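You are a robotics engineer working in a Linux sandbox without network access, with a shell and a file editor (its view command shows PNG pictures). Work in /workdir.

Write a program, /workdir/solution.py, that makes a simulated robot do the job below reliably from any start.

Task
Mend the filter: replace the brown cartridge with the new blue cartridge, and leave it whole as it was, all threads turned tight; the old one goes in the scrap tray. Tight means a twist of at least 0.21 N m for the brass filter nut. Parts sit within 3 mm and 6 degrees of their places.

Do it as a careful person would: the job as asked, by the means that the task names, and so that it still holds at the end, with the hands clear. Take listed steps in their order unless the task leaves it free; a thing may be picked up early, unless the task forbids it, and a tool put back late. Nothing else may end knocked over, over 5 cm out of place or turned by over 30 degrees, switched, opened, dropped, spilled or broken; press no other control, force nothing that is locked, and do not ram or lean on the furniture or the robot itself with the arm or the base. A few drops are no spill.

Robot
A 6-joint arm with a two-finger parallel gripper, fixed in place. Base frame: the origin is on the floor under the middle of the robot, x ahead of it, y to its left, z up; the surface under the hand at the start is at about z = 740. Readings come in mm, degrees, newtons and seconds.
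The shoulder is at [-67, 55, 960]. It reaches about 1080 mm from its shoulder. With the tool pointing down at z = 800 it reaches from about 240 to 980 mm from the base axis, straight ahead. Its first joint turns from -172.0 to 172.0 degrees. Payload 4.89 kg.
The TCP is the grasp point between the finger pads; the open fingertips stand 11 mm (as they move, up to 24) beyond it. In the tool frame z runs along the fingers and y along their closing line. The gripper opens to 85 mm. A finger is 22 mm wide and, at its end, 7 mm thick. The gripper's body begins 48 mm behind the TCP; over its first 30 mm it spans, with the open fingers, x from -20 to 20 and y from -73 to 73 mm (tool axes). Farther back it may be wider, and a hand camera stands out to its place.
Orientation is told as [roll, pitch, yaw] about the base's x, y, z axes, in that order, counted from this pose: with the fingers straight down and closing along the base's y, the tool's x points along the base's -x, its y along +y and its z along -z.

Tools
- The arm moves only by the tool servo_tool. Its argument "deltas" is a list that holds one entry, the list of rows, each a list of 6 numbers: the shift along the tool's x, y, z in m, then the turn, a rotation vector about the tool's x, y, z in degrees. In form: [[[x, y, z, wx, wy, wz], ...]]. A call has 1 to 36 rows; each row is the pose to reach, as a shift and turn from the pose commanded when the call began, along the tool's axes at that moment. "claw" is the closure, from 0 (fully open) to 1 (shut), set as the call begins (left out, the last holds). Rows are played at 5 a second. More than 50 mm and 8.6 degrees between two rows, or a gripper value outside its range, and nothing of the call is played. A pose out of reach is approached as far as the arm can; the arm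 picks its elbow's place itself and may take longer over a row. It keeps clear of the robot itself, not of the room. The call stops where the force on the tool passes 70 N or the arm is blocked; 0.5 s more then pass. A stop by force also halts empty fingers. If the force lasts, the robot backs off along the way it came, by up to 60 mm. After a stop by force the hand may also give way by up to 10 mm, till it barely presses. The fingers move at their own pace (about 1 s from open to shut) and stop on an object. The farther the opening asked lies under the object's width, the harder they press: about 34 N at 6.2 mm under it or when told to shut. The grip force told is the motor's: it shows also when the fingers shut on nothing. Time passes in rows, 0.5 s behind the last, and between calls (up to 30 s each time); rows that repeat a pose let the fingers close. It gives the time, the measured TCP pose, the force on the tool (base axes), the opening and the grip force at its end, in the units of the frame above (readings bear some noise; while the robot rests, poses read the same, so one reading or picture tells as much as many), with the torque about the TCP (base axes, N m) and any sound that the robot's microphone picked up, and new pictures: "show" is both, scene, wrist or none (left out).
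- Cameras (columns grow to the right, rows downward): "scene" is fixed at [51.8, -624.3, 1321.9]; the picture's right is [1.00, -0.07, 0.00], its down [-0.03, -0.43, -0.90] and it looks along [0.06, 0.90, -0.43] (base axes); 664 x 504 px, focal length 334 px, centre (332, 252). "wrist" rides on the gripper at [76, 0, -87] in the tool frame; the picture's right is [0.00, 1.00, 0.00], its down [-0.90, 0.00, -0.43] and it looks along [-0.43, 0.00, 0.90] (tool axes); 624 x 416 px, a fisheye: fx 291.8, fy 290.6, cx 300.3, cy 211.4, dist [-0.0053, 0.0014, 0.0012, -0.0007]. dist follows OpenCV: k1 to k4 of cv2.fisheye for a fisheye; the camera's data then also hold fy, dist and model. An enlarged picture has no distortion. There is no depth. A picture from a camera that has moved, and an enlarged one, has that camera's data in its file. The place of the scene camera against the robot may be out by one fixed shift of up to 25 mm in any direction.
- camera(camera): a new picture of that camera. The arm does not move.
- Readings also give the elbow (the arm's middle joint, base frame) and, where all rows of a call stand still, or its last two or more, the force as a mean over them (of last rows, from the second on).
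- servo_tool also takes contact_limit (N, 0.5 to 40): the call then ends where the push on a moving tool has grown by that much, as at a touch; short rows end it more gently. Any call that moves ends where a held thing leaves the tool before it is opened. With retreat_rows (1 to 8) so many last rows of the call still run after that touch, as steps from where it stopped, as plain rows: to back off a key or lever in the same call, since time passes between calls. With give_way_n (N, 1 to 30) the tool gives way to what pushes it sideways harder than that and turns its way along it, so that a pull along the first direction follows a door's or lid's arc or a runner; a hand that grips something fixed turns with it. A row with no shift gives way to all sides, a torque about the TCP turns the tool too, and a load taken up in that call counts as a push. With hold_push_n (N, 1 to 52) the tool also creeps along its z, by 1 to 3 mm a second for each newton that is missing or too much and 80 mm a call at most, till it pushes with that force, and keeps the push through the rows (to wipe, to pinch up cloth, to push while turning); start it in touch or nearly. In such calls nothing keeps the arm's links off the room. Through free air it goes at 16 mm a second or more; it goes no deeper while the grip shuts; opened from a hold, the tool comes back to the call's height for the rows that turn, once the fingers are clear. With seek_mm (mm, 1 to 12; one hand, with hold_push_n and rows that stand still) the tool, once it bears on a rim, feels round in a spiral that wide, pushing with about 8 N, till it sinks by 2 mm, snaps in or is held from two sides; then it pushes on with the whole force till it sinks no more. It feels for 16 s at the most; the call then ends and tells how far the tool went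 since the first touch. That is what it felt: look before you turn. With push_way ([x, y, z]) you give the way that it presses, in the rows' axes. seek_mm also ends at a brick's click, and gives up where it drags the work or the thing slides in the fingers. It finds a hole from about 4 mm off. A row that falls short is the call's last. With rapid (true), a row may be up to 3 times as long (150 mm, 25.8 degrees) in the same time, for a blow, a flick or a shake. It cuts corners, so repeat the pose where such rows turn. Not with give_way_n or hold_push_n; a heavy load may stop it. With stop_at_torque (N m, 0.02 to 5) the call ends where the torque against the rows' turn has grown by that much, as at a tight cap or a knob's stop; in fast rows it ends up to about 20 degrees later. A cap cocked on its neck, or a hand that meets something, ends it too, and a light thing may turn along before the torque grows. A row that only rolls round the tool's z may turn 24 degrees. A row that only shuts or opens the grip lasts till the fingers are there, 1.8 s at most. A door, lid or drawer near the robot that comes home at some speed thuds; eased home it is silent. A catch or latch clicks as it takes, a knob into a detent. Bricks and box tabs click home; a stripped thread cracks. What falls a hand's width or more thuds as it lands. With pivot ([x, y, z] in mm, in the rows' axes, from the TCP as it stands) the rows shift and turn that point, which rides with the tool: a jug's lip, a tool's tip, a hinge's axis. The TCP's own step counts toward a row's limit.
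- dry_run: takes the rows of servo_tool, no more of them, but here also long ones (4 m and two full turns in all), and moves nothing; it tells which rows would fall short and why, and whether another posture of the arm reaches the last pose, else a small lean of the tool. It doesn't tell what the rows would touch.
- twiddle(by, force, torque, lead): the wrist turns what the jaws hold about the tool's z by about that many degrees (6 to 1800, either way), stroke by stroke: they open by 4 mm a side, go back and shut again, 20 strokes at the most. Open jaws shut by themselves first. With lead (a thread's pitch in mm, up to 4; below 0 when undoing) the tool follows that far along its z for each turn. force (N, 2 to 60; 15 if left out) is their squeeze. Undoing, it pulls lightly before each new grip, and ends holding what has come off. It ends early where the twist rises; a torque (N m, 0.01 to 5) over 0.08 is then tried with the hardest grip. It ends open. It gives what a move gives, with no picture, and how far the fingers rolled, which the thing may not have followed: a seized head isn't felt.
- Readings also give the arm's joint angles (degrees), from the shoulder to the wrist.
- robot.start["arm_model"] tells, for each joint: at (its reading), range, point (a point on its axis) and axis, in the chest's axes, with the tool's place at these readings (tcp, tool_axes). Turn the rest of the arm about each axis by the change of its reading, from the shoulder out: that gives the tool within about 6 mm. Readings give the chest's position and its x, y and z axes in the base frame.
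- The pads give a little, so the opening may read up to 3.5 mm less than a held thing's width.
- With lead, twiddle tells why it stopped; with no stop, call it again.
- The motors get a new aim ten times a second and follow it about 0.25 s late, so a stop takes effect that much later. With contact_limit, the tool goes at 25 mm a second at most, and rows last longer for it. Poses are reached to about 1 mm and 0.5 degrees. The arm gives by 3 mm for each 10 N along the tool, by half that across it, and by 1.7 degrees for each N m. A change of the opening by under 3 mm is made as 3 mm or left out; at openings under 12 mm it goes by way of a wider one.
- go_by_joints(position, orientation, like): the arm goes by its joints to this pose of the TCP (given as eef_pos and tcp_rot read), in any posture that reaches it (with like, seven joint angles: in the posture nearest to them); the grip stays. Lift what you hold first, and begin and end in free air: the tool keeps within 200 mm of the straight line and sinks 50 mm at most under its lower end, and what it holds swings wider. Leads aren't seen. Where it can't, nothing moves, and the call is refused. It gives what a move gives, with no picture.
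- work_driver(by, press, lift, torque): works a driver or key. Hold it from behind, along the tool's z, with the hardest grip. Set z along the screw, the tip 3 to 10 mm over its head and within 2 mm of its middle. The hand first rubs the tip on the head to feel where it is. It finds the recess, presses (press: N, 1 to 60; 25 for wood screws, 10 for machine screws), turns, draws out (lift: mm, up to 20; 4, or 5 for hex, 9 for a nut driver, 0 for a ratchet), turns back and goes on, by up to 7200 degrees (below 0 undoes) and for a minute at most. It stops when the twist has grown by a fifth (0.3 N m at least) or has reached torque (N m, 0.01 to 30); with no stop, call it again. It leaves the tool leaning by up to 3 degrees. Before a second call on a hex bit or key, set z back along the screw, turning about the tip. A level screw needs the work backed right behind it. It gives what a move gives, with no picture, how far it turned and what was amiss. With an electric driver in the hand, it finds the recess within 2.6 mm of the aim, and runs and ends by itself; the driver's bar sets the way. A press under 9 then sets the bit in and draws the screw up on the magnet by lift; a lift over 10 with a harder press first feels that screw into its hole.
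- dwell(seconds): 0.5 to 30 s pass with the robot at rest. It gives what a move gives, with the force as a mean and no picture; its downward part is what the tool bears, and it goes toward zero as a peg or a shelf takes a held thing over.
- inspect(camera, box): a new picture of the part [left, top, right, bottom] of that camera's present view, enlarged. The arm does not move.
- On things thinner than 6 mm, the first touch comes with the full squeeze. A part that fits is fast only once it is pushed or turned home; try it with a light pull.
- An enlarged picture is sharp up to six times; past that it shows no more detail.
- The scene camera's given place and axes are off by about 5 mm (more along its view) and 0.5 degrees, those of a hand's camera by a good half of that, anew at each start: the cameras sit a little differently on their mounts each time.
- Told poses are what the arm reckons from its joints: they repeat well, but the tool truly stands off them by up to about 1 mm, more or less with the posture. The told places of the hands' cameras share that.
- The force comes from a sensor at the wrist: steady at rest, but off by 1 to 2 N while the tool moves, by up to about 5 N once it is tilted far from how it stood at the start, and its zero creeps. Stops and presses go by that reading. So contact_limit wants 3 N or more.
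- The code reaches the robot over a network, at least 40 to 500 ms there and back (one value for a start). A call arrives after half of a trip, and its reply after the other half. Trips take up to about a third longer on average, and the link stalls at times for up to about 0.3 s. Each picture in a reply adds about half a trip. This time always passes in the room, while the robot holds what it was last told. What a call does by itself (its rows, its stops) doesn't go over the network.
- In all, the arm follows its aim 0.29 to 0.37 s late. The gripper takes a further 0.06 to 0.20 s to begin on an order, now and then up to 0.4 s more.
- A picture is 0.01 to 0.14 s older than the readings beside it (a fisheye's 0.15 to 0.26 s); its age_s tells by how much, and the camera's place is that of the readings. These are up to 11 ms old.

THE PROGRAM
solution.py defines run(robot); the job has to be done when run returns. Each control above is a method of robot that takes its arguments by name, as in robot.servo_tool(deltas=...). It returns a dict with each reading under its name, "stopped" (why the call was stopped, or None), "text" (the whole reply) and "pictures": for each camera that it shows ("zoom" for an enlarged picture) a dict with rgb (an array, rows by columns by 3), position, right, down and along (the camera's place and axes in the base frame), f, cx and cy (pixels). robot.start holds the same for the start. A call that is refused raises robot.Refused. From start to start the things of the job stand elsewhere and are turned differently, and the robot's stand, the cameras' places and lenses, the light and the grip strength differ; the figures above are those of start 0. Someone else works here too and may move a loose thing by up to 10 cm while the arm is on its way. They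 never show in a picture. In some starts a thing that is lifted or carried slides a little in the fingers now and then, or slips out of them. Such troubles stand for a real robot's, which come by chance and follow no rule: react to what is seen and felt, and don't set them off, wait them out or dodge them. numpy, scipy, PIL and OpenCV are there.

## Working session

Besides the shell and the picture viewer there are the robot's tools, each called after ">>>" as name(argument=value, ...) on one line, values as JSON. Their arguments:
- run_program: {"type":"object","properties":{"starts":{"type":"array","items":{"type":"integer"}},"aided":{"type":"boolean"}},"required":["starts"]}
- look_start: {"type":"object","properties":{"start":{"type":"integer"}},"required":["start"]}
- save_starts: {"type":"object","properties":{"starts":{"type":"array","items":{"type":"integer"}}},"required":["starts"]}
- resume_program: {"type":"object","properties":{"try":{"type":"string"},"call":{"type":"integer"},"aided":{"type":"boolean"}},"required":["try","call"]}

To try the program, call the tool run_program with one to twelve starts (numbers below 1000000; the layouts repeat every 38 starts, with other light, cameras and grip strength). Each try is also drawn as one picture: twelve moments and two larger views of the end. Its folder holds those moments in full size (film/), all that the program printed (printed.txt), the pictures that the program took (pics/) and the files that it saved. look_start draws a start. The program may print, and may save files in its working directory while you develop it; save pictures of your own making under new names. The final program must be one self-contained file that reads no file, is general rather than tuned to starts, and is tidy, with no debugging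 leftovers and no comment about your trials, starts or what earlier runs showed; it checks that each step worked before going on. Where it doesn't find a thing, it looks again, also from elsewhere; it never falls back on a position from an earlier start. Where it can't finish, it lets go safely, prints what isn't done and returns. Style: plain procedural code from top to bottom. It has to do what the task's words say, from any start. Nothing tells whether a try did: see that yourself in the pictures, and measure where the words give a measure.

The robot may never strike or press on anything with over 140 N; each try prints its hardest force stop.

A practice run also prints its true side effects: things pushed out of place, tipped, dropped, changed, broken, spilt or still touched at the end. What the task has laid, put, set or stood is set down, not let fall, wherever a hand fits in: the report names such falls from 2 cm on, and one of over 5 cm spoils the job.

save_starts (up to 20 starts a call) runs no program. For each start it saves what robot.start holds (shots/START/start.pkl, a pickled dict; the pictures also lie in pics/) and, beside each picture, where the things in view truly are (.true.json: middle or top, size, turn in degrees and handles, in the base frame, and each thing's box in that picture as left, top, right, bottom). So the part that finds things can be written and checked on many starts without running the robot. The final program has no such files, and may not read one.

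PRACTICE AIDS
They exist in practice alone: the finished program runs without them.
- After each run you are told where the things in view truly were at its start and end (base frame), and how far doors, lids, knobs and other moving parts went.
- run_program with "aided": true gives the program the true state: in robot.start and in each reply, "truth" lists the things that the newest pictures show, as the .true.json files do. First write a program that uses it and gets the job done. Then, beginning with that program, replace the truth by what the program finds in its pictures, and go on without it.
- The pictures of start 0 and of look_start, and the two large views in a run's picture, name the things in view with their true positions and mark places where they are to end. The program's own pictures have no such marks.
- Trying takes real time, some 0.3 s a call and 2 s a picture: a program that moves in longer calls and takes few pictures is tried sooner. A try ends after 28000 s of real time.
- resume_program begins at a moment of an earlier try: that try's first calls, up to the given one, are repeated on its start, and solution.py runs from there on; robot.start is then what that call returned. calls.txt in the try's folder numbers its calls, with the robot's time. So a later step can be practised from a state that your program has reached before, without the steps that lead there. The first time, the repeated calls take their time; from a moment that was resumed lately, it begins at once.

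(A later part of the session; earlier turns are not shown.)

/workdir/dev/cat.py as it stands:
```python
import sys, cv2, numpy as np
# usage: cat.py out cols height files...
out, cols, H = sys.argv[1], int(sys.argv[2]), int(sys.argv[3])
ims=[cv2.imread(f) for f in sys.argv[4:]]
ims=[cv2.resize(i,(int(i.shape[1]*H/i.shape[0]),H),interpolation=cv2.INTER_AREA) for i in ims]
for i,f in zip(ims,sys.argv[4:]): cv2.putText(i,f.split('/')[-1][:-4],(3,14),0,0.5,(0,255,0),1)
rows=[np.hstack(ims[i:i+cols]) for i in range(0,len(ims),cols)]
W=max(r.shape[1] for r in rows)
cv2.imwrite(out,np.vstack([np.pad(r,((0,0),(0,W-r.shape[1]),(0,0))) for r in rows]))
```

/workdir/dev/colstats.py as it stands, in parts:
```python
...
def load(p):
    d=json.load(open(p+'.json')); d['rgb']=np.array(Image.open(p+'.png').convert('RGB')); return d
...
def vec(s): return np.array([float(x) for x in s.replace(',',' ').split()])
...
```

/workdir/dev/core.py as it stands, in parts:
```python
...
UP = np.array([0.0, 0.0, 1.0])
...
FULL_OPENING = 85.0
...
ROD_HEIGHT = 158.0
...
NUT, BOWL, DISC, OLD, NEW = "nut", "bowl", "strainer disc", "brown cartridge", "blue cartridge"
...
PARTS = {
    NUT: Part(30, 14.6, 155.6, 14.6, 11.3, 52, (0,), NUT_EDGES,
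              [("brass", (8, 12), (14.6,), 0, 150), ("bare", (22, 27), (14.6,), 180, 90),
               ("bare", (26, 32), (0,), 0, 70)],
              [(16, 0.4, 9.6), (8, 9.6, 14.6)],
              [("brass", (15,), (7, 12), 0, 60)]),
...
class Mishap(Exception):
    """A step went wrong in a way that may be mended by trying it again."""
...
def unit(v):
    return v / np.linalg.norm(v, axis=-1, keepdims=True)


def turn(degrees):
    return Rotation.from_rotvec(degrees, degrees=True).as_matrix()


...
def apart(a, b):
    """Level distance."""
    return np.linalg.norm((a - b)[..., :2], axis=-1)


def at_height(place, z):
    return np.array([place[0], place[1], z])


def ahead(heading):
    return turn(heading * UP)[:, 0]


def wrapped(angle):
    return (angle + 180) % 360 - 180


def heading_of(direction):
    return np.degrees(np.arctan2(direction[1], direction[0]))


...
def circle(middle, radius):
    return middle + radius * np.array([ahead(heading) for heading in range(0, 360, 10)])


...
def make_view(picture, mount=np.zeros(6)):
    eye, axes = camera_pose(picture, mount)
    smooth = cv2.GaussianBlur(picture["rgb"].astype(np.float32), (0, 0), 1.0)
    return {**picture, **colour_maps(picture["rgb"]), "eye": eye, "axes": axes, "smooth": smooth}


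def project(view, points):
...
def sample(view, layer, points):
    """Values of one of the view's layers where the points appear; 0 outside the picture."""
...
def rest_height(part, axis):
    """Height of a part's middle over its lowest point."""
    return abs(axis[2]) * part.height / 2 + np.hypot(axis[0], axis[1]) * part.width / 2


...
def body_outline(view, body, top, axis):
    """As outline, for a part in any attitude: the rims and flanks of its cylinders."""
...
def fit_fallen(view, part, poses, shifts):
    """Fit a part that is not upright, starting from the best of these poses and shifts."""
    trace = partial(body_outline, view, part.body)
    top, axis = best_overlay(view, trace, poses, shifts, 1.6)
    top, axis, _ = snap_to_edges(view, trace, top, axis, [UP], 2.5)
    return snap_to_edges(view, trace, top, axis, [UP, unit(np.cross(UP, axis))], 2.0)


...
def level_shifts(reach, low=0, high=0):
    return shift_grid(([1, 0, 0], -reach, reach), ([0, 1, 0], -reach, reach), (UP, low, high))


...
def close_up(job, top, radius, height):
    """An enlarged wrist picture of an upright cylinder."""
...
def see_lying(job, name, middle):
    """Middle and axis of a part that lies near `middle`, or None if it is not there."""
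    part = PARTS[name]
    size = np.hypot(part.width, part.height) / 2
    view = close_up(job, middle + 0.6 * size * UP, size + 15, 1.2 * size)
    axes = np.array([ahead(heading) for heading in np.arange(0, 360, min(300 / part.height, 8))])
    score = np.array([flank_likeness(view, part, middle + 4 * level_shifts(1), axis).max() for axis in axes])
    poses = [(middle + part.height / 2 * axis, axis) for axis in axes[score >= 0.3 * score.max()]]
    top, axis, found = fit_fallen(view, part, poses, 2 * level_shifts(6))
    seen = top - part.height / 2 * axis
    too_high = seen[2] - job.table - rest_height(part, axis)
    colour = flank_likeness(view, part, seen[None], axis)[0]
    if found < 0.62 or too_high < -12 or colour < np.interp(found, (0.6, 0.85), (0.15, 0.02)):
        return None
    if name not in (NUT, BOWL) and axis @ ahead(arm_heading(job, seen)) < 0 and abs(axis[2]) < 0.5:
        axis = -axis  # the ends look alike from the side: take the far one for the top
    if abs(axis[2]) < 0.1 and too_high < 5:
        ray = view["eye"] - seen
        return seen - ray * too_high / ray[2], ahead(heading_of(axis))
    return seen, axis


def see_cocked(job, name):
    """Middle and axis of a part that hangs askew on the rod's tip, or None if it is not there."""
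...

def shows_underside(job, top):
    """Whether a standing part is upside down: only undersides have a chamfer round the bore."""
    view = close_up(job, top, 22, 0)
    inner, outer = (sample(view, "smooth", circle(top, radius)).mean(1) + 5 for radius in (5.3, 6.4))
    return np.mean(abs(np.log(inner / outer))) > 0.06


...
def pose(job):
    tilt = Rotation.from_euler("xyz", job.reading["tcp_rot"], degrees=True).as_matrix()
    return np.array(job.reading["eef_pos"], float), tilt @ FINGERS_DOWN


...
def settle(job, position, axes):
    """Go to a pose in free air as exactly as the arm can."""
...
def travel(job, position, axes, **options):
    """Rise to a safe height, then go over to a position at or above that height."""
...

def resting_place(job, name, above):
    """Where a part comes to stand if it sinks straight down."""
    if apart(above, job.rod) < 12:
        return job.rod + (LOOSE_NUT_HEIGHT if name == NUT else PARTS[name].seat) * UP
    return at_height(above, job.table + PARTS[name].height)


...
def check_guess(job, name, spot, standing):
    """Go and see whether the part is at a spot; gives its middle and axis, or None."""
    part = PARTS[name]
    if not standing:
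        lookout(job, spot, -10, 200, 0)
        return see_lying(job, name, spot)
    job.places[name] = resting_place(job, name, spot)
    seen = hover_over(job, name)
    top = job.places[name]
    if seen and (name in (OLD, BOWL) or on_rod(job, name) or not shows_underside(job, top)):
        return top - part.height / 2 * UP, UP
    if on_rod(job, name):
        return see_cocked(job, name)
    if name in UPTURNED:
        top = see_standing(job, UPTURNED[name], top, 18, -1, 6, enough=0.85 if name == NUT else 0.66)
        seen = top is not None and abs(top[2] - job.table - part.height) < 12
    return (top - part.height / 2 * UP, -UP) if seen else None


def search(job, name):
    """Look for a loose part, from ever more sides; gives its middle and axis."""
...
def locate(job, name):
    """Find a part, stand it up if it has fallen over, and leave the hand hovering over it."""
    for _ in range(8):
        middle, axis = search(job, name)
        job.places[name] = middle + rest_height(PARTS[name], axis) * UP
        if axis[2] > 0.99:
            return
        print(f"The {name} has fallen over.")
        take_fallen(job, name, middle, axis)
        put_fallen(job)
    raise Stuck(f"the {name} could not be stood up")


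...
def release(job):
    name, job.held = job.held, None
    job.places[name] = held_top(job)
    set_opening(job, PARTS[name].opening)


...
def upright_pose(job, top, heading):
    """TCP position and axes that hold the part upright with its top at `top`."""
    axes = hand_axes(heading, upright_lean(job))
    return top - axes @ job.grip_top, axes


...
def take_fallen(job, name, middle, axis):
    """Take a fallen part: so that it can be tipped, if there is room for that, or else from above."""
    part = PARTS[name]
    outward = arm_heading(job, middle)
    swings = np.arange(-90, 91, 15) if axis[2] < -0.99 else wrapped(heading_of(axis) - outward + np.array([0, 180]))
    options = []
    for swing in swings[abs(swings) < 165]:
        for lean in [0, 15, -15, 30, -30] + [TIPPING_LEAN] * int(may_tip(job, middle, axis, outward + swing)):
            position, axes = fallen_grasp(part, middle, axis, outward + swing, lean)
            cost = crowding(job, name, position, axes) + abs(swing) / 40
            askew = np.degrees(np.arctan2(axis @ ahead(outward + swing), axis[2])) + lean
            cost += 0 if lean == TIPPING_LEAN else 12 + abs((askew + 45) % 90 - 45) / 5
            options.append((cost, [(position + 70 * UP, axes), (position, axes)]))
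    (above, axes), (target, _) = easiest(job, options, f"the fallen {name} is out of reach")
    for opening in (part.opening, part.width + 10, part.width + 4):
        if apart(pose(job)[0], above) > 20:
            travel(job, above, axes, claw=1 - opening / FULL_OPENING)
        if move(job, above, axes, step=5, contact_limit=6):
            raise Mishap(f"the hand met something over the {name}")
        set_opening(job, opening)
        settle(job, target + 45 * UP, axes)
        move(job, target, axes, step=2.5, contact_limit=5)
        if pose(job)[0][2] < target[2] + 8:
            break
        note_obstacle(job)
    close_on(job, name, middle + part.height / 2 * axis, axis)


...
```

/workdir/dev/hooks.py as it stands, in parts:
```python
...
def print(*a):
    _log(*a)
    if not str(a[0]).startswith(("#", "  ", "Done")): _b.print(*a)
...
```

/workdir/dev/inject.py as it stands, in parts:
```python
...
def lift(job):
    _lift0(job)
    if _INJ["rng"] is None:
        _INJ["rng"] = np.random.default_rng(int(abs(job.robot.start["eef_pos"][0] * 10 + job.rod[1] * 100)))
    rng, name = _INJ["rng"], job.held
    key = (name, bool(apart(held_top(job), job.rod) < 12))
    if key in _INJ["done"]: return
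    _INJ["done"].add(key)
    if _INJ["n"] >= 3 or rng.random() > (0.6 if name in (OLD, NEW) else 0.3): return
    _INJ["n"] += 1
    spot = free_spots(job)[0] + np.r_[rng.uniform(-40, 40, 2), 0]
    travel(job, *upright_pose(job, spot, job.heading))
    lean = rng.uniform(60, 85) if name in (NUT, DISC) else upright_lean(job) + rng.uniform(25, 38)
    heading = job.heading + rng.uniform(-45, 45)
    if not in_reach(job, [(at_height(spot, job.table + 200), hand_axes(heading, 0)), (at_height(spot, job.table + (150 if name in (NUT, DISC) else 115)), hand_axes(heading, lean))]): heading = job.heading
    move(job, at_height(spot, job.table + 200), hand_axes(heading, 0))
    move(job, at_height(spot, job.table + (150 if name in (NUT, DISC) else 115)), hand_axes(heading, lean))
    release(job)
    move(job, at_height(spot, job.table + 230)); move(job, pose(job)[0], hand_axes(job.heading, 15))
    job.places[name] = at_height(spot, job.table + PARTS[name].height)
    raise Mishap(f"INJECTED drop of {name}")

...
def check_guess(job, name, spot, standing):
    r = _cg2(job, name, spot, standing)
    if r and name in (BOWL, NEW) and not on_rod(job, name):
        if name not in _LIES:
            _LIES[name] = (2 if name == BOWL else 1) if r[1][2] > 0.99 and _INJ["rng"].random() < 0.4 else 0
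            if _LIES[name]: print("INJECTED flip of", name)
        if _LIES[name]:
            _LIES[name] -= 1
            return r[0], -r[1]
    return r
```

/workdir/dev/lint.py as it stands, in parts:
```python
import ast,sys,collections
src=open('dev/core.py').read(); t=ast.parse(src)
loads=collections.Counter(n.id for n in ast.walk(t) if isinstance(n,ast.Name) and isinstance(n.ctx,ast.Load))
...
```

```bash
cd /workdir && for s in 60 62 65; do echo == $s; awk '/INJECTED drop of nut over/{f=1} f' runs/020_start$s/log.txt | grep -v "^#.* p\[" | cut -c1-190 | head -34; done
```

```text
== 60
Trying again: INJECTED drop of nut over the rod.
   GUESS nut [590.62 589.95 739.5 ] True
#383 pic close_up<see_standing<hover_over
   FIT fit_part<see_standing<hover_over<check_guess top [589.91 591.57 916.87] d [-0.71  1.63 14.37] swing 0.00 found 0.35 cpu 0.0 true brass fil [613.0, 590.0, 896.0] tilt 90 yaw -81.0
#384 pic close_up<see_standing<hover_over
   FIT fit_part<see_standing<hover_over<check_guess top [601.07 587.41 904.79] d [10.45 -2.54  2.29] swing 0.00 found 0.56 cpu 0.1 true brass fil [613.0, 590.0, 896.0] tilt 90 yaw -81.0
#385 pic close_up<see_cocked<check_guess
   FALLEN mid [594.08 588.69 902.12] axis [0.82 0.08 0.57] found 0.43
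   GUESSED None true [613.0, 590.0, 896.0] 90 -81.0
#389 pic look<lookout<search
   LYING [([717.0, 660.0, 754.0], 0.18), ([721.0, 684.0, 754.0], 0.15), ([721.0, 636.0, 754.0], 0.1)]
#393 pic look<lookout<search
   LYING [([711.0, 650.0, 754.0], 0.46), ([847.0, 338.0, 754.0], 0.32), ([695.0, 622.0, 754.0], 0.29)]
#397 pic look<lookout<search
   LYING [([843.0, 342.0, 754.0], 0.36), ([639.0, 722.0, 754.0], 0.33), ([631.0, 686.0, 754.0], 0.16)]
#401 pic look<lookout<search
   LYING [([751.0, 546.0, 754.0], 0.54), ([771.0, 558.0, 754.0], 0.48), ([731.0, 558.0, 754.0], 0.3)]
   GUESS nut [770.62 550.95 739.5 ] True
#407 pic close_up<see_standing<hover_over
   FIT fit_part<see_standing<hover_over<check_guess top [770.85 561.14 758.91] d [ 0.23 10.2   4.81] swing 0.00 found 0.18 cpu 0.0 true blue cart [590.0, 590.0, 822.0] tilt 0 yaw 79.0
#408 pic close_up<see_standing<check_guess
   FIT fit_part<see_standing<check_guess<check_guess top [785.31 534.79 763.57] d [ 14.69 -16.15   9.47] swing 0.00 found 0.21 cpu 0.1 true scrap tra [838.0, 343.0, 752.0] tilt 0 yaw -45.0
   GUESSED None true [613.0, 590.0, 896.0] 90 -81.0
   GUESS nut [750.62 545.95 754.5 ] False
#410 dry would fall short: row 7 (row 7: joint 3 at its end (1 is at the shoulder); short by 18.0 mm and 0.0 degrees; no clear po
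#413 pic look<lookout<check_guess
#414 pic close_up<see_lying<check_guess
   FALLEN mid [762.45 554.03 756.39] axis [-0.8  -0.6   0.08] found 0.19
   GUESSED None true [613.0, 590.0, 896.0] 90 -81.0
   GUESS nut [770.62 557.95 754.5 ] False
#417 pic look<lookout<check_guess
#418 pic close_up<see_lying<check_guess
   FALLEN mid [783.34 547.51 747.97] axis [-0.24 -0.97  0.11] found 0.27
   GUESSED None true [613.0, 590.0, 896.0] 90 -81.0
== 62
Trying again: INJECTED drop of nut over the rod.
   GUESS nut [785.01  50.3  739.5 ] True
#495 pic close_up<see_standing<hover_over
   FIT fit_part<see_standing<hover_over<check_guess top [779.43  51.91 909.96] d [-5.58  1.62  7.46] swing 0.00 found 0.31 cpu 0.0 true brass fil [773.0, 33.0, 896.0] tilt 90 yaw -27.0
#496 pic close_up<see_standing<hover_over
   FIT fit_part<see_standing<hover_over<check_guess top [795.32  59.74 939.74] d [10.31  9.44 37.24] swing 0.00 found 0.33 cpu 0.1 true brass fil [773.0, 33.0, 896.0] tilt 90 yaw -27.0
#497 pic close_up<see_cocked<check_guess
   FALLEN mid [790.07  46.36 898.35] axis [-0.37  0.1   0.92] found 0.48
   GUESSED None true [773.0, 33.0, 896.0] 90 -27.0
#501 pic look<lookout<search
   LYING [([895.0, -4.0, 754.0], 0.7), ([871.0, -4.0, 754.0], 0.54), ([851.0, 12.0, 754.0], 0.23)]
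   GUESS nut [892.01  -4.7  739.5 ] True
#507 pic close_up<see_standing<hover_over
   FIT fit_part<see_standing<hover_over<check_guess top [918.43  10.2  742.05] d [ 26.41  14.9  -12.05] swing 0.00 found 0.17 cpu 0.0 true blue cart [784.0, 50.0, 822.0] tilt 0 yaw 98.0
#508 pic close_up<see_standing<check_guess
   FIT fit_part<see_standing<check_guess<check_guess top [906.55 -11.33 765.18] d [14.54 -6.63 11.08] swing 0.00 found 0.25 cpu 0.1 true blue cart [784.0, 50.0, 822.0] tilt 0 yaw 98.0
   GUESSED None true [773.0, 33.0, 896.0] 90 -27.0
   GUESS nut [895.01  -3.7  754.5 ] False
#512 pic look<lookout<check_guess
#513 pic close_up<see_lying<check_guess
   FALLEN mid [908.14   6.82 756.08] axis [-0.72  0.68  0.14] found 0.17
   GUESSED None true [773.0, 33.0, 896.0] 90 -27.0
   GUESS nut [871.01  -3.7  754.5 ] False
#516 pic look<lookout<check_guess
#517 pic close_up<see_lying<check_guess
   FALLEN mid [871.01   8.3  754.5 ] axis [-1.   -0.07  0.  ] found 0.00
   GUESSED None true [773.0, 33.0, 896.0] 90 -27.0
#521 pic look<lookout<search
   LYING [([877.0, 2.0, 754.0], 0.65), ([853.0, 6.0, 754.0], 0.4), ([833.0, 18.0, 754.0], 0.17)]
   GUESS nut [875.01   5.3  739.5 ] True
#527 pic close_up<see_standing<hover_over
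   FIT fit_part<see_standing<hover_over<check_guess top [887.36  16.08 763.94] d [12.35 10.78  9.84] swing 0.00 found 0.11 cpu 0.0 true blue cart [784.0, 50.0, 822.0] tilt 0 yaw 98.0
#528 pic close_up<see_standing<check_guess
   FIT fit_part<see_standing<check_guess<check_guess top [890.88  21.74 765.47] d [15.86 16.44 11.37] swing 0.00 found 0.12 cpu 0.1 true blue cart [784.0, 50.0, 822.0] tilt 0 yaw 98.0
== 65
Trying again: INJECTED drop of nut over the rod.
   GUESS nut [626.1  625.84 739.  ] True
#331 pic close_up<see_standing<hover_over
   FIT fit_part<see_standing<hover_over<check_guess top [624.13 624.46 904.68] d [-1.97 -1.38  2.68] swing 0.00 found 0.32 cpu 0.0 true clear fil [626.0, 626.0, 828.0] tilt 0 yaw -38.0
#332 pic close_up<see_standing<hover_over
   FIT fit_part<see_standing<hover_over<check_guess top [621.4  637.6  931.75] d [-4.7  11.76 29.75] swing 0.00 found 0.31 cpu 0.1 true clear fil [626.0, 626.0, 828.0] tilt 0 yaw -38.0
#333 pic close_up<see_cocked<check_guess
   FALLEN mid [619.66 624.52 902.36] axis [-0.37 -0.37  0.85] found 0.24
   GUESSED None true [657.0, 716.0, 747.0] 180 -47.0
#337 pic look<lookout<search
   LYING [([640.0, 716.0, 754.0], 0.6), ([636.0, 692.0, 754.0], 0.13), ([588.0, 656.0, 754.0], 0.1)]
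   GUESS nut [640.1  715.84 754.  ] False
#341 pic look<lookout<check_guess
#342 pic close_up<see_lying<check_guess
   FALLEN mid [661.85 720.01 731.06] axis [-0.86 -0.5  -0.08] found 0.46
   GUESSED None true [657.0, 716.0, 747.0] 180 -47.0
   GUESS nut [646.1  720.84 739.  ] True
#343 dry would fall short: row 2 (row 2: joint 3 at its end (1 is at the shoulder); short by 178.0 mm and 0.0 degrees; no clear p
#344 dry would fall short: row 2 (row 2: joint 3 at its end (1 is at the shoulder); short by 178.0 mm and 0.0 degrees; no clear p
#345 dry would fall short: row 2 (row 2: joint 3 at its end (1 is at the shoulder); short by 178.0 mm and 0.0 degrees; no clear p
#346 dry would fall short: row 2 (row 2: joint 3 at its end (1 is at the shoulder); short by 178.0 mm and 0.0 degrees; no clear p
#347 dry would fall short: row 2 (row 2: joint 3 at its end (1 is at the shoulder); short by 178.0 mm and 0.0 degrees; no clear p
#348 dry would fall short: row 2 (row 2: joint 3 at its end (1 is at the shoulder); short by 178.0 mm and 0.0 degrees; no clear p
#349 dry would fall short: row 2 (row 2: joint 3 at its end (1 is at the shoulder); short by 178.0 mm and 0.0 degrees; no clear p
#350 dry would fall short: row 2 (row 2: joint 3 at its end (1 is at the shoulder); short by 178.0 mm and 0.0 degrees; no clear p
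#351 dry would fall short: row 2 (row 2: joint 3 at its end (1 is at the shoulder); short by 178.0 mm and 0.0 degrees; no clear p
#352 dry would fall short: row 2 (row 2: joint 3 at its end (1 is at the shoulder); short by 178.0 mm and 0.0 degrees; no clear p
#353 dry would fall short: row 2 (row 2: joint 3 at its end (1 is at the shoulder); short by 60.0 mm and 0.0 degrees; no clear po
#354 dry would fall short: row 2 (row 2: joint 3 at its end (1 is at the shoulder); short by 178.0 mm and 0.0 degrees; no clear p
#355 dry would fall short: row 2 (row 2: joint 3 at its end (1 is at the shoulder); short by 178.0 mm and 0.0 degrees; no clear p
#356 dry would fall short: row 2 (row 2: joint 3 at its end (1 is at the shoulder); short by 178.0 mm and 0.0 degrees; no clear p
#357 dry would fall short: row 2 (row 2: joint 3 at its end (1 is at the shoulder); short by 178.0 mm and 0.0 degrees; no clear p
#358 dry would fall short: row 2 (row 2: joint 3 at its end (1 is at the shoulder); short by 178.0 mm and 0.0 degrees; no clear p
#359 dry would fall short: row 2 (row 2: joint 3 at its end (1 is at the shoulder); short by 178.0 mm and 0.0 degrees; no clear p
```

```bash
cd /workdir && cat > dev/picsafter.py <<'EOF'
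import sys,re,glob,os
d,pat,k=sys.argv[1],sys.argv[2],int(sys.argv[3])
pics=sorted((f for f in glob.glob(d+'/pics/*.png') if '/000_' not in f),key=lambda f:int(os.path.basename(f).split('_')[0]))
t=open(d+'/log.txt').read(); n=len(re.findall(r'#\d+ pic',t[:t.index(pat)]))
print(' '.join(pics[n:n+k]))
EOF
python3 dev/cat.py /tmp/a.png 4 290 $(for s in 60 62 65; do python3 dev/picsafter.py runs/020_start$s "drop of nut over" 5 | cut -d' ' -f1,3,4,5; done)
```

```text
(no output)
```

View /tmp/a.png

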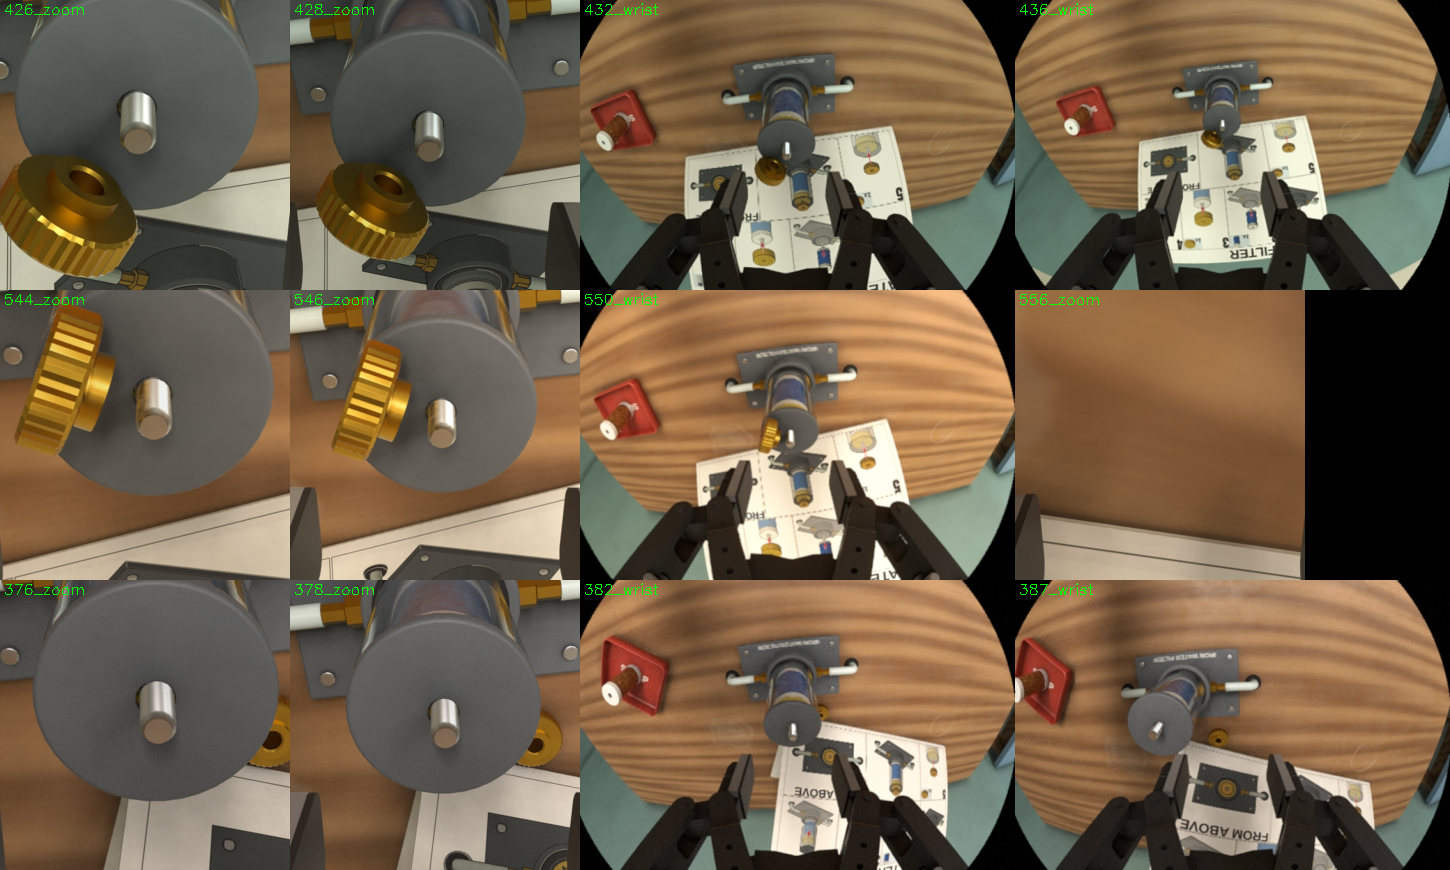

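```bash
cd /workdir && grep -B5 "hand met something" runs/020_start64/log.txt | cut -c1-215; grep "GUESSED" runs/020_start64/log.txt | tail -12 | cut -c1-170; echo; grep -B3 "in its own way" runs/020_start69/log.txt | cut -c1-220;  echo; awk '/INJECTED drop of nut over/{f=1} f' runs/020_start108/log.txt | grep "GUESSED\|fallen over\|Trying" | cut -c1-170
```

```text
#224 pic close_up<shows_underside<check_guess
   UNDER 0.188
   GUESSED (array([245.16, 615.37, 746.98]), array([-0., -0., -1.])) true [245.0, 615.0, 753.0] 180 -104.0
The strainer disc has fallen over.
#227 366.6 take_fallen<locate<grasp p[251.1, 627.7, 832.5] r[-0.3, 59.4, 60.6] F[-2.4, 2.5, -4.8] Tz0.48 g66.3/0.0 stopped in row 9: touch
Trying again: the hand met something over the strainer disc.
--
   FIT fit_part<see_standing<hover_over<check_guess top [424.98 324.97 844.48] d [ 0.83  0.92 -0.22] swing 0.00 found 1.00 cpu 0.0 true clear fil [424.0, 325.0, 792.0] tilt 0 yaw -45.0
   GUESSED (array([424.98, 324.97, 791.98]), array([0., 0., 1.])) true [424.0, 325.0, 792.0] 0 -45.0
INJECTED flip of bowl
The bowl has fallen over.
#429 661.9 take_fallen<locate<grasp p[434.4, 330.1, 891.0] r[-0.5, 51.3, 25.2] F[-4.2, 2.4, -3.1] Tz0.47 g85.2/0.0 stopped in row 11: touch
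Trying again: the hand met something over the bowl.
--
#440 pic close_up<see_standing<hover_over
   FIT fit_part<see_standing<hover_over<check_guess top [424.82 325.14 844.52] d [ 0.84  1.16 -0.18] swing 0.00 found 1.00 cpu 0.0 true clear fil [424.0, 325.0, 792.0] tilt 0 yaw -45.0
   GUESSED (array([424.82, 325.14, 792.02]), array([0., 0., 1.])) true [424.0, 325.0, 792.0] 0 -45.0
The bowl has fallen over.
#443 677.9 take_fallen<locate<grasp p[435.0, 329.6, 890.0] r[0.1, 51.3, 25.4] F[-4.3, 2.1, -3.5] Tz0.48 g85.2/0.1 stopped in row 11: touch
Trying again: the hand met something over the bowl.
   GUESSED None true [250.0, 614.0, 761.0] 90 -9.0
   GUESSED (array([250.14, 613.53, 761.84]), array([0.16, 0.99, 0.  ])) true [250.0, 614.0, 761.0] 90 -9.0
   GUESSED (array([244.98, 615.52, 747.37]), array([0., 0., 1.])) true [245.0, 615.0, 748.0] 0 46.0
   GUESSED (array([520.68, 519.34, 821.03]), array([0., 0., 1.])) true [520.0, 519.0, 822.0] 0 -45.0
   GUESSED (array([600.05, 348.45, 776.86]), array([0., 0., 1.])) true [600.0, 348.0, 777.0] 0 13.0
   GUESSED (array([244.39, 615.23, 747.35]), array([0., 0., 1.])) true [244.0, 615.0, 748.0] 0 22.0
   GUESSED (array([424.98, 324.97, 791.98]), array([0., 0., 1.])) true [424.0, 325.0, 792.0] 0 -45.0
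   GUESSED (array([424.82, 325.14, 792.02]), array([0., 0., 1.])) true [424.0, 325.0, 792.0] 0 -45.0
   GUESSED (array([424.98, 325.01, 792.07]), array([0., 0., 1.])) true [424.0, 325.0, 792.0] 0 -45.0
   GUESSED (array([354.93, 479.58, 746.63]), array([0., 0., 1.])) true [354.0, 479.0, 747.0] 0 -127.0
   GUESSED (array([520.29, 519.41, 895.34]), array([0., 0., 1.])) true [520.0, 520.0, 896.0] 0 -145.0
   GUESSED (array([520.29, 519.61, 895.51]), array([0., 0., 1.])) true [520.0, 520.0, 896.0] 0 56.0

#140 229.8 lift<bring<run p[138.7, 590.9, 889.8] r[0.2, -69.4, 16.2] F[-0.2, -2.8, -1.4] Tz0.38 g43.7/40.6
#141 231.3 set_opening<release<lift p[138.7, 590.9, 889.8] r[0.2, -69.4, 16.2] F[0.04, -2.88, -1.13] Tz0.38 g67.0/0.1 heard: thud
#142 dry would fall short: row 1, 2 (row 1: the arm would meet the robot's body; short by 5.0 mm and 0.0 degrees; no clear postur
Trying again: the arm would be in its own way.

Trying again: INJECTED drop of nut over the rod.
   GUESSED None true [595.0, 676.0, 747.0] 180 131.0
   GUESSED (array([595.29, 676.05, 746.44]), array([-0., -0., -1.])) true [595.0, 676.0, 747.0] 180 131.0
The nut has fallen over.
   GUESSED (array([450.54, 529.61, 746.25]), array([-0., -0., -1.])) true [451.0, 530.0, 747.0] 180 129.0
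The nut has fallen over.
   GUESSED None true [449.0, 530.0, 755.0] 90 132.0
   GUESSED (array([452.21, 532.45, 754.27]), array([-0.74, -0.67,  0.  ])) true [449.0, 530.0, 755.0] 90 132.0
The nut has fallen over.
   GUESSED None true [454.0, 531.0, 755.0] 90 -68.0
   GUESSED (array([453.25, 531.1 , 754.3 ]), array([-0.92, -0.4 ,  0.  ])) true [454.0, 531.0, 755.0] 90 -68.0
The nut has fallen over.
   GUESSED None true [450.0, 529.0, 755.0] 90 110.0
   GUESSED (array([453.72, 530.66, 754.31]), array([-0.93, -0.38,  0.  ])) true [450.0, 529.0, 755.0] 90 110.0
The nut has fallen over.
   GUESSED None true [454.0, 531.0, 755.0] 90 -69.0
   GUESSED (array([453.35, 531.07, 754.29]), array([-0.93, -0.36,  0.  ])) true [454.0, 531.0, 755.0] 90 -69.0
The nut has fallen over.
Trying again: the nut slipped out of the fingers.
   GUESSED (array([362.36, 619.7 , 745.86]), array([0., 0., 1.])) true [362.0, 619.0, 747.0] 0 -37.0
   GUESSED (array([484.7 , 696.84, 894.76]), array([0., 0., 1.])) true [484.0, 696.0, 896.0] 0 -42.0
```

```bash
cd /workdir && python3 - <<'EOF'
p='dev/core.py'; s=open(p).read()
def rep(a,b):
    global s
    assert s.count(a)==1,a
    s=s.replace(a,b)
rep("if name not in (NUT, BOWL) and axis @","if name != BOWL and axis @")
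rep('''    for opening in (part.opening, part.width + 10, part.width + 4):
        if apart(pose(job)[0], above) > 20:
            travel(job, above, axes, claw=1 - opening / FULL_OPENING)
''','''    travel(job, above, axes, claw=1 - part.opening / FULL_OPENING)
    for opening in (part.opening, part.width + 10, part.width + 4):
''')
rep('''def shows_underside(job, top):''','''def see_perched(job):
    """Middle and axis of the nut where it rests on the bowl's cap beside the rod, or None."""
    part, cap = PARTS[NUT], job.places[BOWL]
    view = close_up(job, cap + part.width * UP, 48, part.width)
    spots = circle(cap, 21)
    brass = [sample(view, "brass", circle(spot + 11 * UP, 11)).mean() for spot in spots]
    axes = [turn([tilt, 0, 0]) @ UP for tilt in (1, 179)] + [ahead(heading) for heading in range(0, 360, 10)]
    poses = [(spots[np.argmax(brass)] + rest_height(part, axis) * UP + part.height / 2 * axis, axis) for axis in axes]
    top, axis, found = fit_fallen(view, part, poses, 2 * level_shifts(6))
    middle = top - part.height / 2 * axis
    if found < 0.62 or max(brass) < 0.5 or abs(middle[2] - cap[2] - rest_height(part, axis)) > 8:
        return None
    return at_height(middle, cap[2] + rest_height(part, axis)), axis


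def shows_underside(job, top):''')
rep('''        return see_cocked(job, name)
''','''        return see_cocked(job, name) or (see_perched(job) if name == NUT else None)
''')
rep('''        if axis[2] > 0.99:
            return
''','''        if axis[2] > 0.99 and not beside_rod(job, middle):
            return
''')
rep('''def resting_place(job, name, above):''','''def beside_rod(job, place):
    return 12 <= apart(place, job.rod) < 35


def resting_place(job, name, above):''')
rep('''    swings = np.arange(-90, 91, 15) if axis[2] < -0.99 else wrapped(heading_of(axis) - outward + np.array([0, 180]))
''','''    flat = abs(axis[2]) > 0.99
    swings = wrapped(heading_of(middle - job.rod if flat else axis) - outward + np.array([0, 180]))
    if flat and not beside_rod(job, middle):
        swings = np.arange(-90, 91, 15)
''')
open(p,'w').write(s)
EOF
cat > /tmp/perch.py <<'EOF'
import sys,time; sys.path.insert(0,'dev')
from colstats import *
import core as c
from types import SimpleNamespace
for d,n in ((60,'428'),(62,'546'),(65,'378')):
    D=f'runs/020_start{d}'; m=re.search(r'CAL mount \[(.*?)\] rod \[(.*?)\]',open(D+'/log.txt').read())
    v=c.make_view(load(f'{D}/pics/{n}_zoom'),vec(m[1])); rod=vec(m[2])
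    job=SimpleNamespace(places={BOWL:rod+141*UP},rod=rod)
    c.close_up=lambda *a:v
    ff=c.fit_fallen
    def f(*a):
        r=ff(*a); print('  fit',(r[0]-7.3*r[1]).round(1),r[1].round(2),round(r[2],2)); return r
    c.fit_fallen=f; t=time.time(); print(d,c.see_perched(job),round(time.time()-t,2)); c.fit_fallen=ff
EOF
python3 /tmp/perch.py; python3 dev/lint.py
```

```text
  fit [618.9 590.3 894.6] [-0.99 -0.1  -0.05] 0.87
60 (array([618.89337576, 590.32320571, 895.87634406]), array([-0.99381198, -0.09671726, -0.05462152])) 0.07
  fit [764.2  27.5 894.4] [-0.56  0.83 -0.02] 0.57
62 None 0.08
  fit [616.4 634.1 900.8] [-0.83 -0.55 -0.07] 0.33
65 None 0.07
```

```bash
cd /workdir && cat > /tmp/perch2.py <<'EOF'
import sys,time; sys.path.insert(0,'dev')
from colstats import *
import core as c
ims=[]
for d,n,true,ax in ((60,'428',[613,590,896],[.99,.15,0]),(62,'546',[773,33,896],[-.45,-.89,0])):
    D=f'runs/020_start{d}'; m=re.search(r'CAL mount \[(.*?)\] rod \[(.*?)\]',open(D+'/log.txt').read())
    v=c.make_view(load(f'{D}/pics/{n}_zoom'),vec(m[1])); rod=vec(m[2]); cap=rod+141*UP; part=PARTS[NUT]
    spots=circle(cap,21); brass=np.array([sample(v,"brass",circle(s+11*UP,11)).mean() for s in spots]); print(brass.round(1),spots[brass.argmax()])
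    axes=[turn([t,0,0])@UP for t in (1,179)]+[ahead(h) for h in range(0,360,10)]
    t=time.time()
    poses=[(s+rest_height(part,a)*UP+7.3*a,a) for s in spots[::2][brass[::2]>0.7*brass.max()] for a in axes]
    top,a,f=fit_fallen(v,part,poses,1.5*level_shifts(4)); print(len(poses),(top-7.3*a).round(1),a.round(2),f,time.time()-t)
    ax=unit(np.array(ax)); r=fit_fallen(v,part,[(np.array(true)+7.3*ax,ax)],level_shifts(2)); print('from truth',(r[0]-7.3*r[1]).round(1),r[1].round(2),r[2])
    im=v['rgb'].copy()
    for (tt,aa),col in (((top,a),(255,0,0)),(r[:2],(0,255,0))):
        for p in project(v,body_outline(v,part.body,tt,aa)[0]): cv2.circle(im,(int(p[0]),int(p[1])),2,col,-1)
    ims.append(cv2.resize(im,(500,500)))
Image.fromarray(np.hstack(ims)).save('/tmp/a.png')
EOF
python3 /tmp/perch2.py
```

```text
[0.6 0.6 0.5 0.4 0.3 0.2 0.1 0.  0.  0.  0.  0.  0.  0.  0.  0.  0.  0.
 0.  0.  0.  0.  0.  0.  0.  0.  0.  0.  0.  0.  0.1 0.3 0.3 0.4 0.5 0.6] [611.30096281 593.59661173 880.5       ]
114 [618.9 590.3 894.6] [-0.99 -0.1  -0.05] 0.8653846153846154 0.11114001274108887
from truth [613.4 589.5 894.6] [0.99 0.14 0.03] 0.7906976744186046
[0.  0.  0.  0.  0.  0.  0.  0.  0.  0.  0.  0.  0.  0.  0.  0.  0.  0.
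 0.2 0.3 0.3 0.3 0.3 0.4 0.4 0.4 0.4 0.3 0.4 0.3 0.2 0.1 0.  0.  0.  0. ] [771.5114602   34.21306669 880.5       ]
152 [773.4  33.5 894.9] [-0.44 -0.9  -0.01] 0.84 0.13924050331115723
from truth [773.5  33.5 894.6] [-0.44 -0.9  -0.01] 0.86
```

View /tmp/a.png

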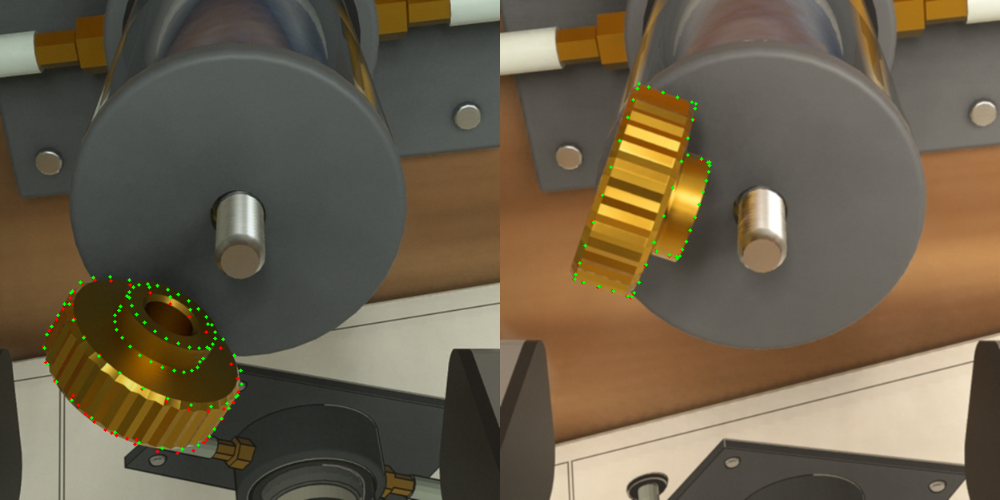

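```bash
cd /workdir && python3 - <<'EOF'
p='dev/core.py'; s=open(p).read()
a=s.index('    spots = circle(cap, 21)\n'); b=s.index('    return at_height(middle, cap[2] + rest_height(part, axis)), axis')
s=s[:a]+'''    spots = [spot for spot in circle(cap, 21)[::2] if sample(view, "brass", circle(spot + 11 * UP, 5)).mean() > 0.3]
    if not spots:
        return None
    axes = [turn([tilt, 0, 0]) @ UP for tilt in (1, 179)] + [ahead(heading) for heading in range(0, 360, 10)]
    poses = [(spot + rest_height(part, axis) * UP + part.height / 2 * axis, axis) for spot in spots for axis in axes]
    top, axis, found = fit_fallen(view, part, poses, 1.5 * level_shifts(5))
    middle = top - part.height / 2 * axis
    if found < 0.62 or abs(middle[2] - cap[2] - rest_height(part, axis)) > 6:
        return None
'''+s[b:]
open(p,'w').write(s)
EOF
python3 /tmp/perch.py; python3 dev/lint.py
cat > dev/inject3.py <<'EOF'

# test harness: leave the nut on the bowl's cap, or let it go just over the rod
_to0 = thread_on
_OVER = []
def thread_on(job):
    name, part = job.held, PARTS[job.held]
    if name == NUT and not _OVER:
        _OVER.append(1)
        rng = np.random.default_rng(int(abs(job.robot.start["eef_pos"][0] * 10 + job.rod[1] * 100)))
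        flat = rng.random() < 0.3
        if flat:
            top = job.rod + (141 + part.height + 3) * UP + 22.5 * ahead(job.heading + rng.choice([0, 180]) + rng.uniform(-15, 15))
        else:
            top = job.rod + (ROD_HEIGHT + part.height + rng.uniform(4, 12)) * UP + rng.uniform(2.2, 3.5) * ahead(rng.uniform(0, 360))
        travel(job, *upright_pose(job, top, job.heading))
        settle(job, *upright_pose(job, top, job.heading))
        release(job)
        job.places[name] = resting_place(job, name, top)
        raise Mishap(f"INJECTED drop of {name} " + ("flat on the cap" if flat else "over the rod"))
    _to0(job)
EOF
sed 's/_INJ\["n"\] >= 3/_INJ["n"] >= 1/; s/random() < 0.4 else 0/random() < 0.15 else 0/' dev/inject.py > /tmp/inj.py
grep -n "INJECTED drop of nut over" -B1 runs/020_start6[02]/log.txt | cut -c1-150; sed -n 1,3p runs/020_start60/calls.txt
```

```text
  fit [618.9 590.3 894.6] [-0.99 -0.1  -0.05] 0.87
60 (array([618.89526807, 590.32625398, 895.87018767]), array([-0.99386106, -0.09674428, -0.05367243])) 0.13
  fit [773.4  33.5 894.9] [-0.44 -0.9  -0.01] 0.84
62 (array([773.41414674,  33.51224818, 895.55376349]), array([-0.44424694, -0.89587364, -0.00742145])) 0.22
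65 None 0.0
runs/020_start60/log.txt-398-#378 539.6 set_opening<release<thread_on p[593.3, 590.7, 935.8] r[-0.2, 0.2, 38.2] F[-0.45, -0.18, 0.19] Tz0.01 g52.4/0.0
runs/020_start60/log.txt:399:Trying again: INJECTED drop of nut over the rod.
--
runs/020_start62/log.txt-524-#490 708.3 set_opening<release<thread_on p[783.0, 48.4, 935.8] r[-0.2, 0.1, -6.0] F[0.17, 0.42, 0.25] Tz-0.01 g52.3/0.1
runs/020_start62/log.txt:525:Trying again: INJECTED drop of nut over the rod.
1 1.1 s dry_run
2 1.2 s dry_run
3 4.1 s servo_tool
```

```bash
cd /workdir && cat dev/core.py dev/hooks.py /tmp/inj.py dev/inject3.py > solution.py; python3 -c "import runpy; runpy.run_path('solution.py')"
```

```text
(no output)
```

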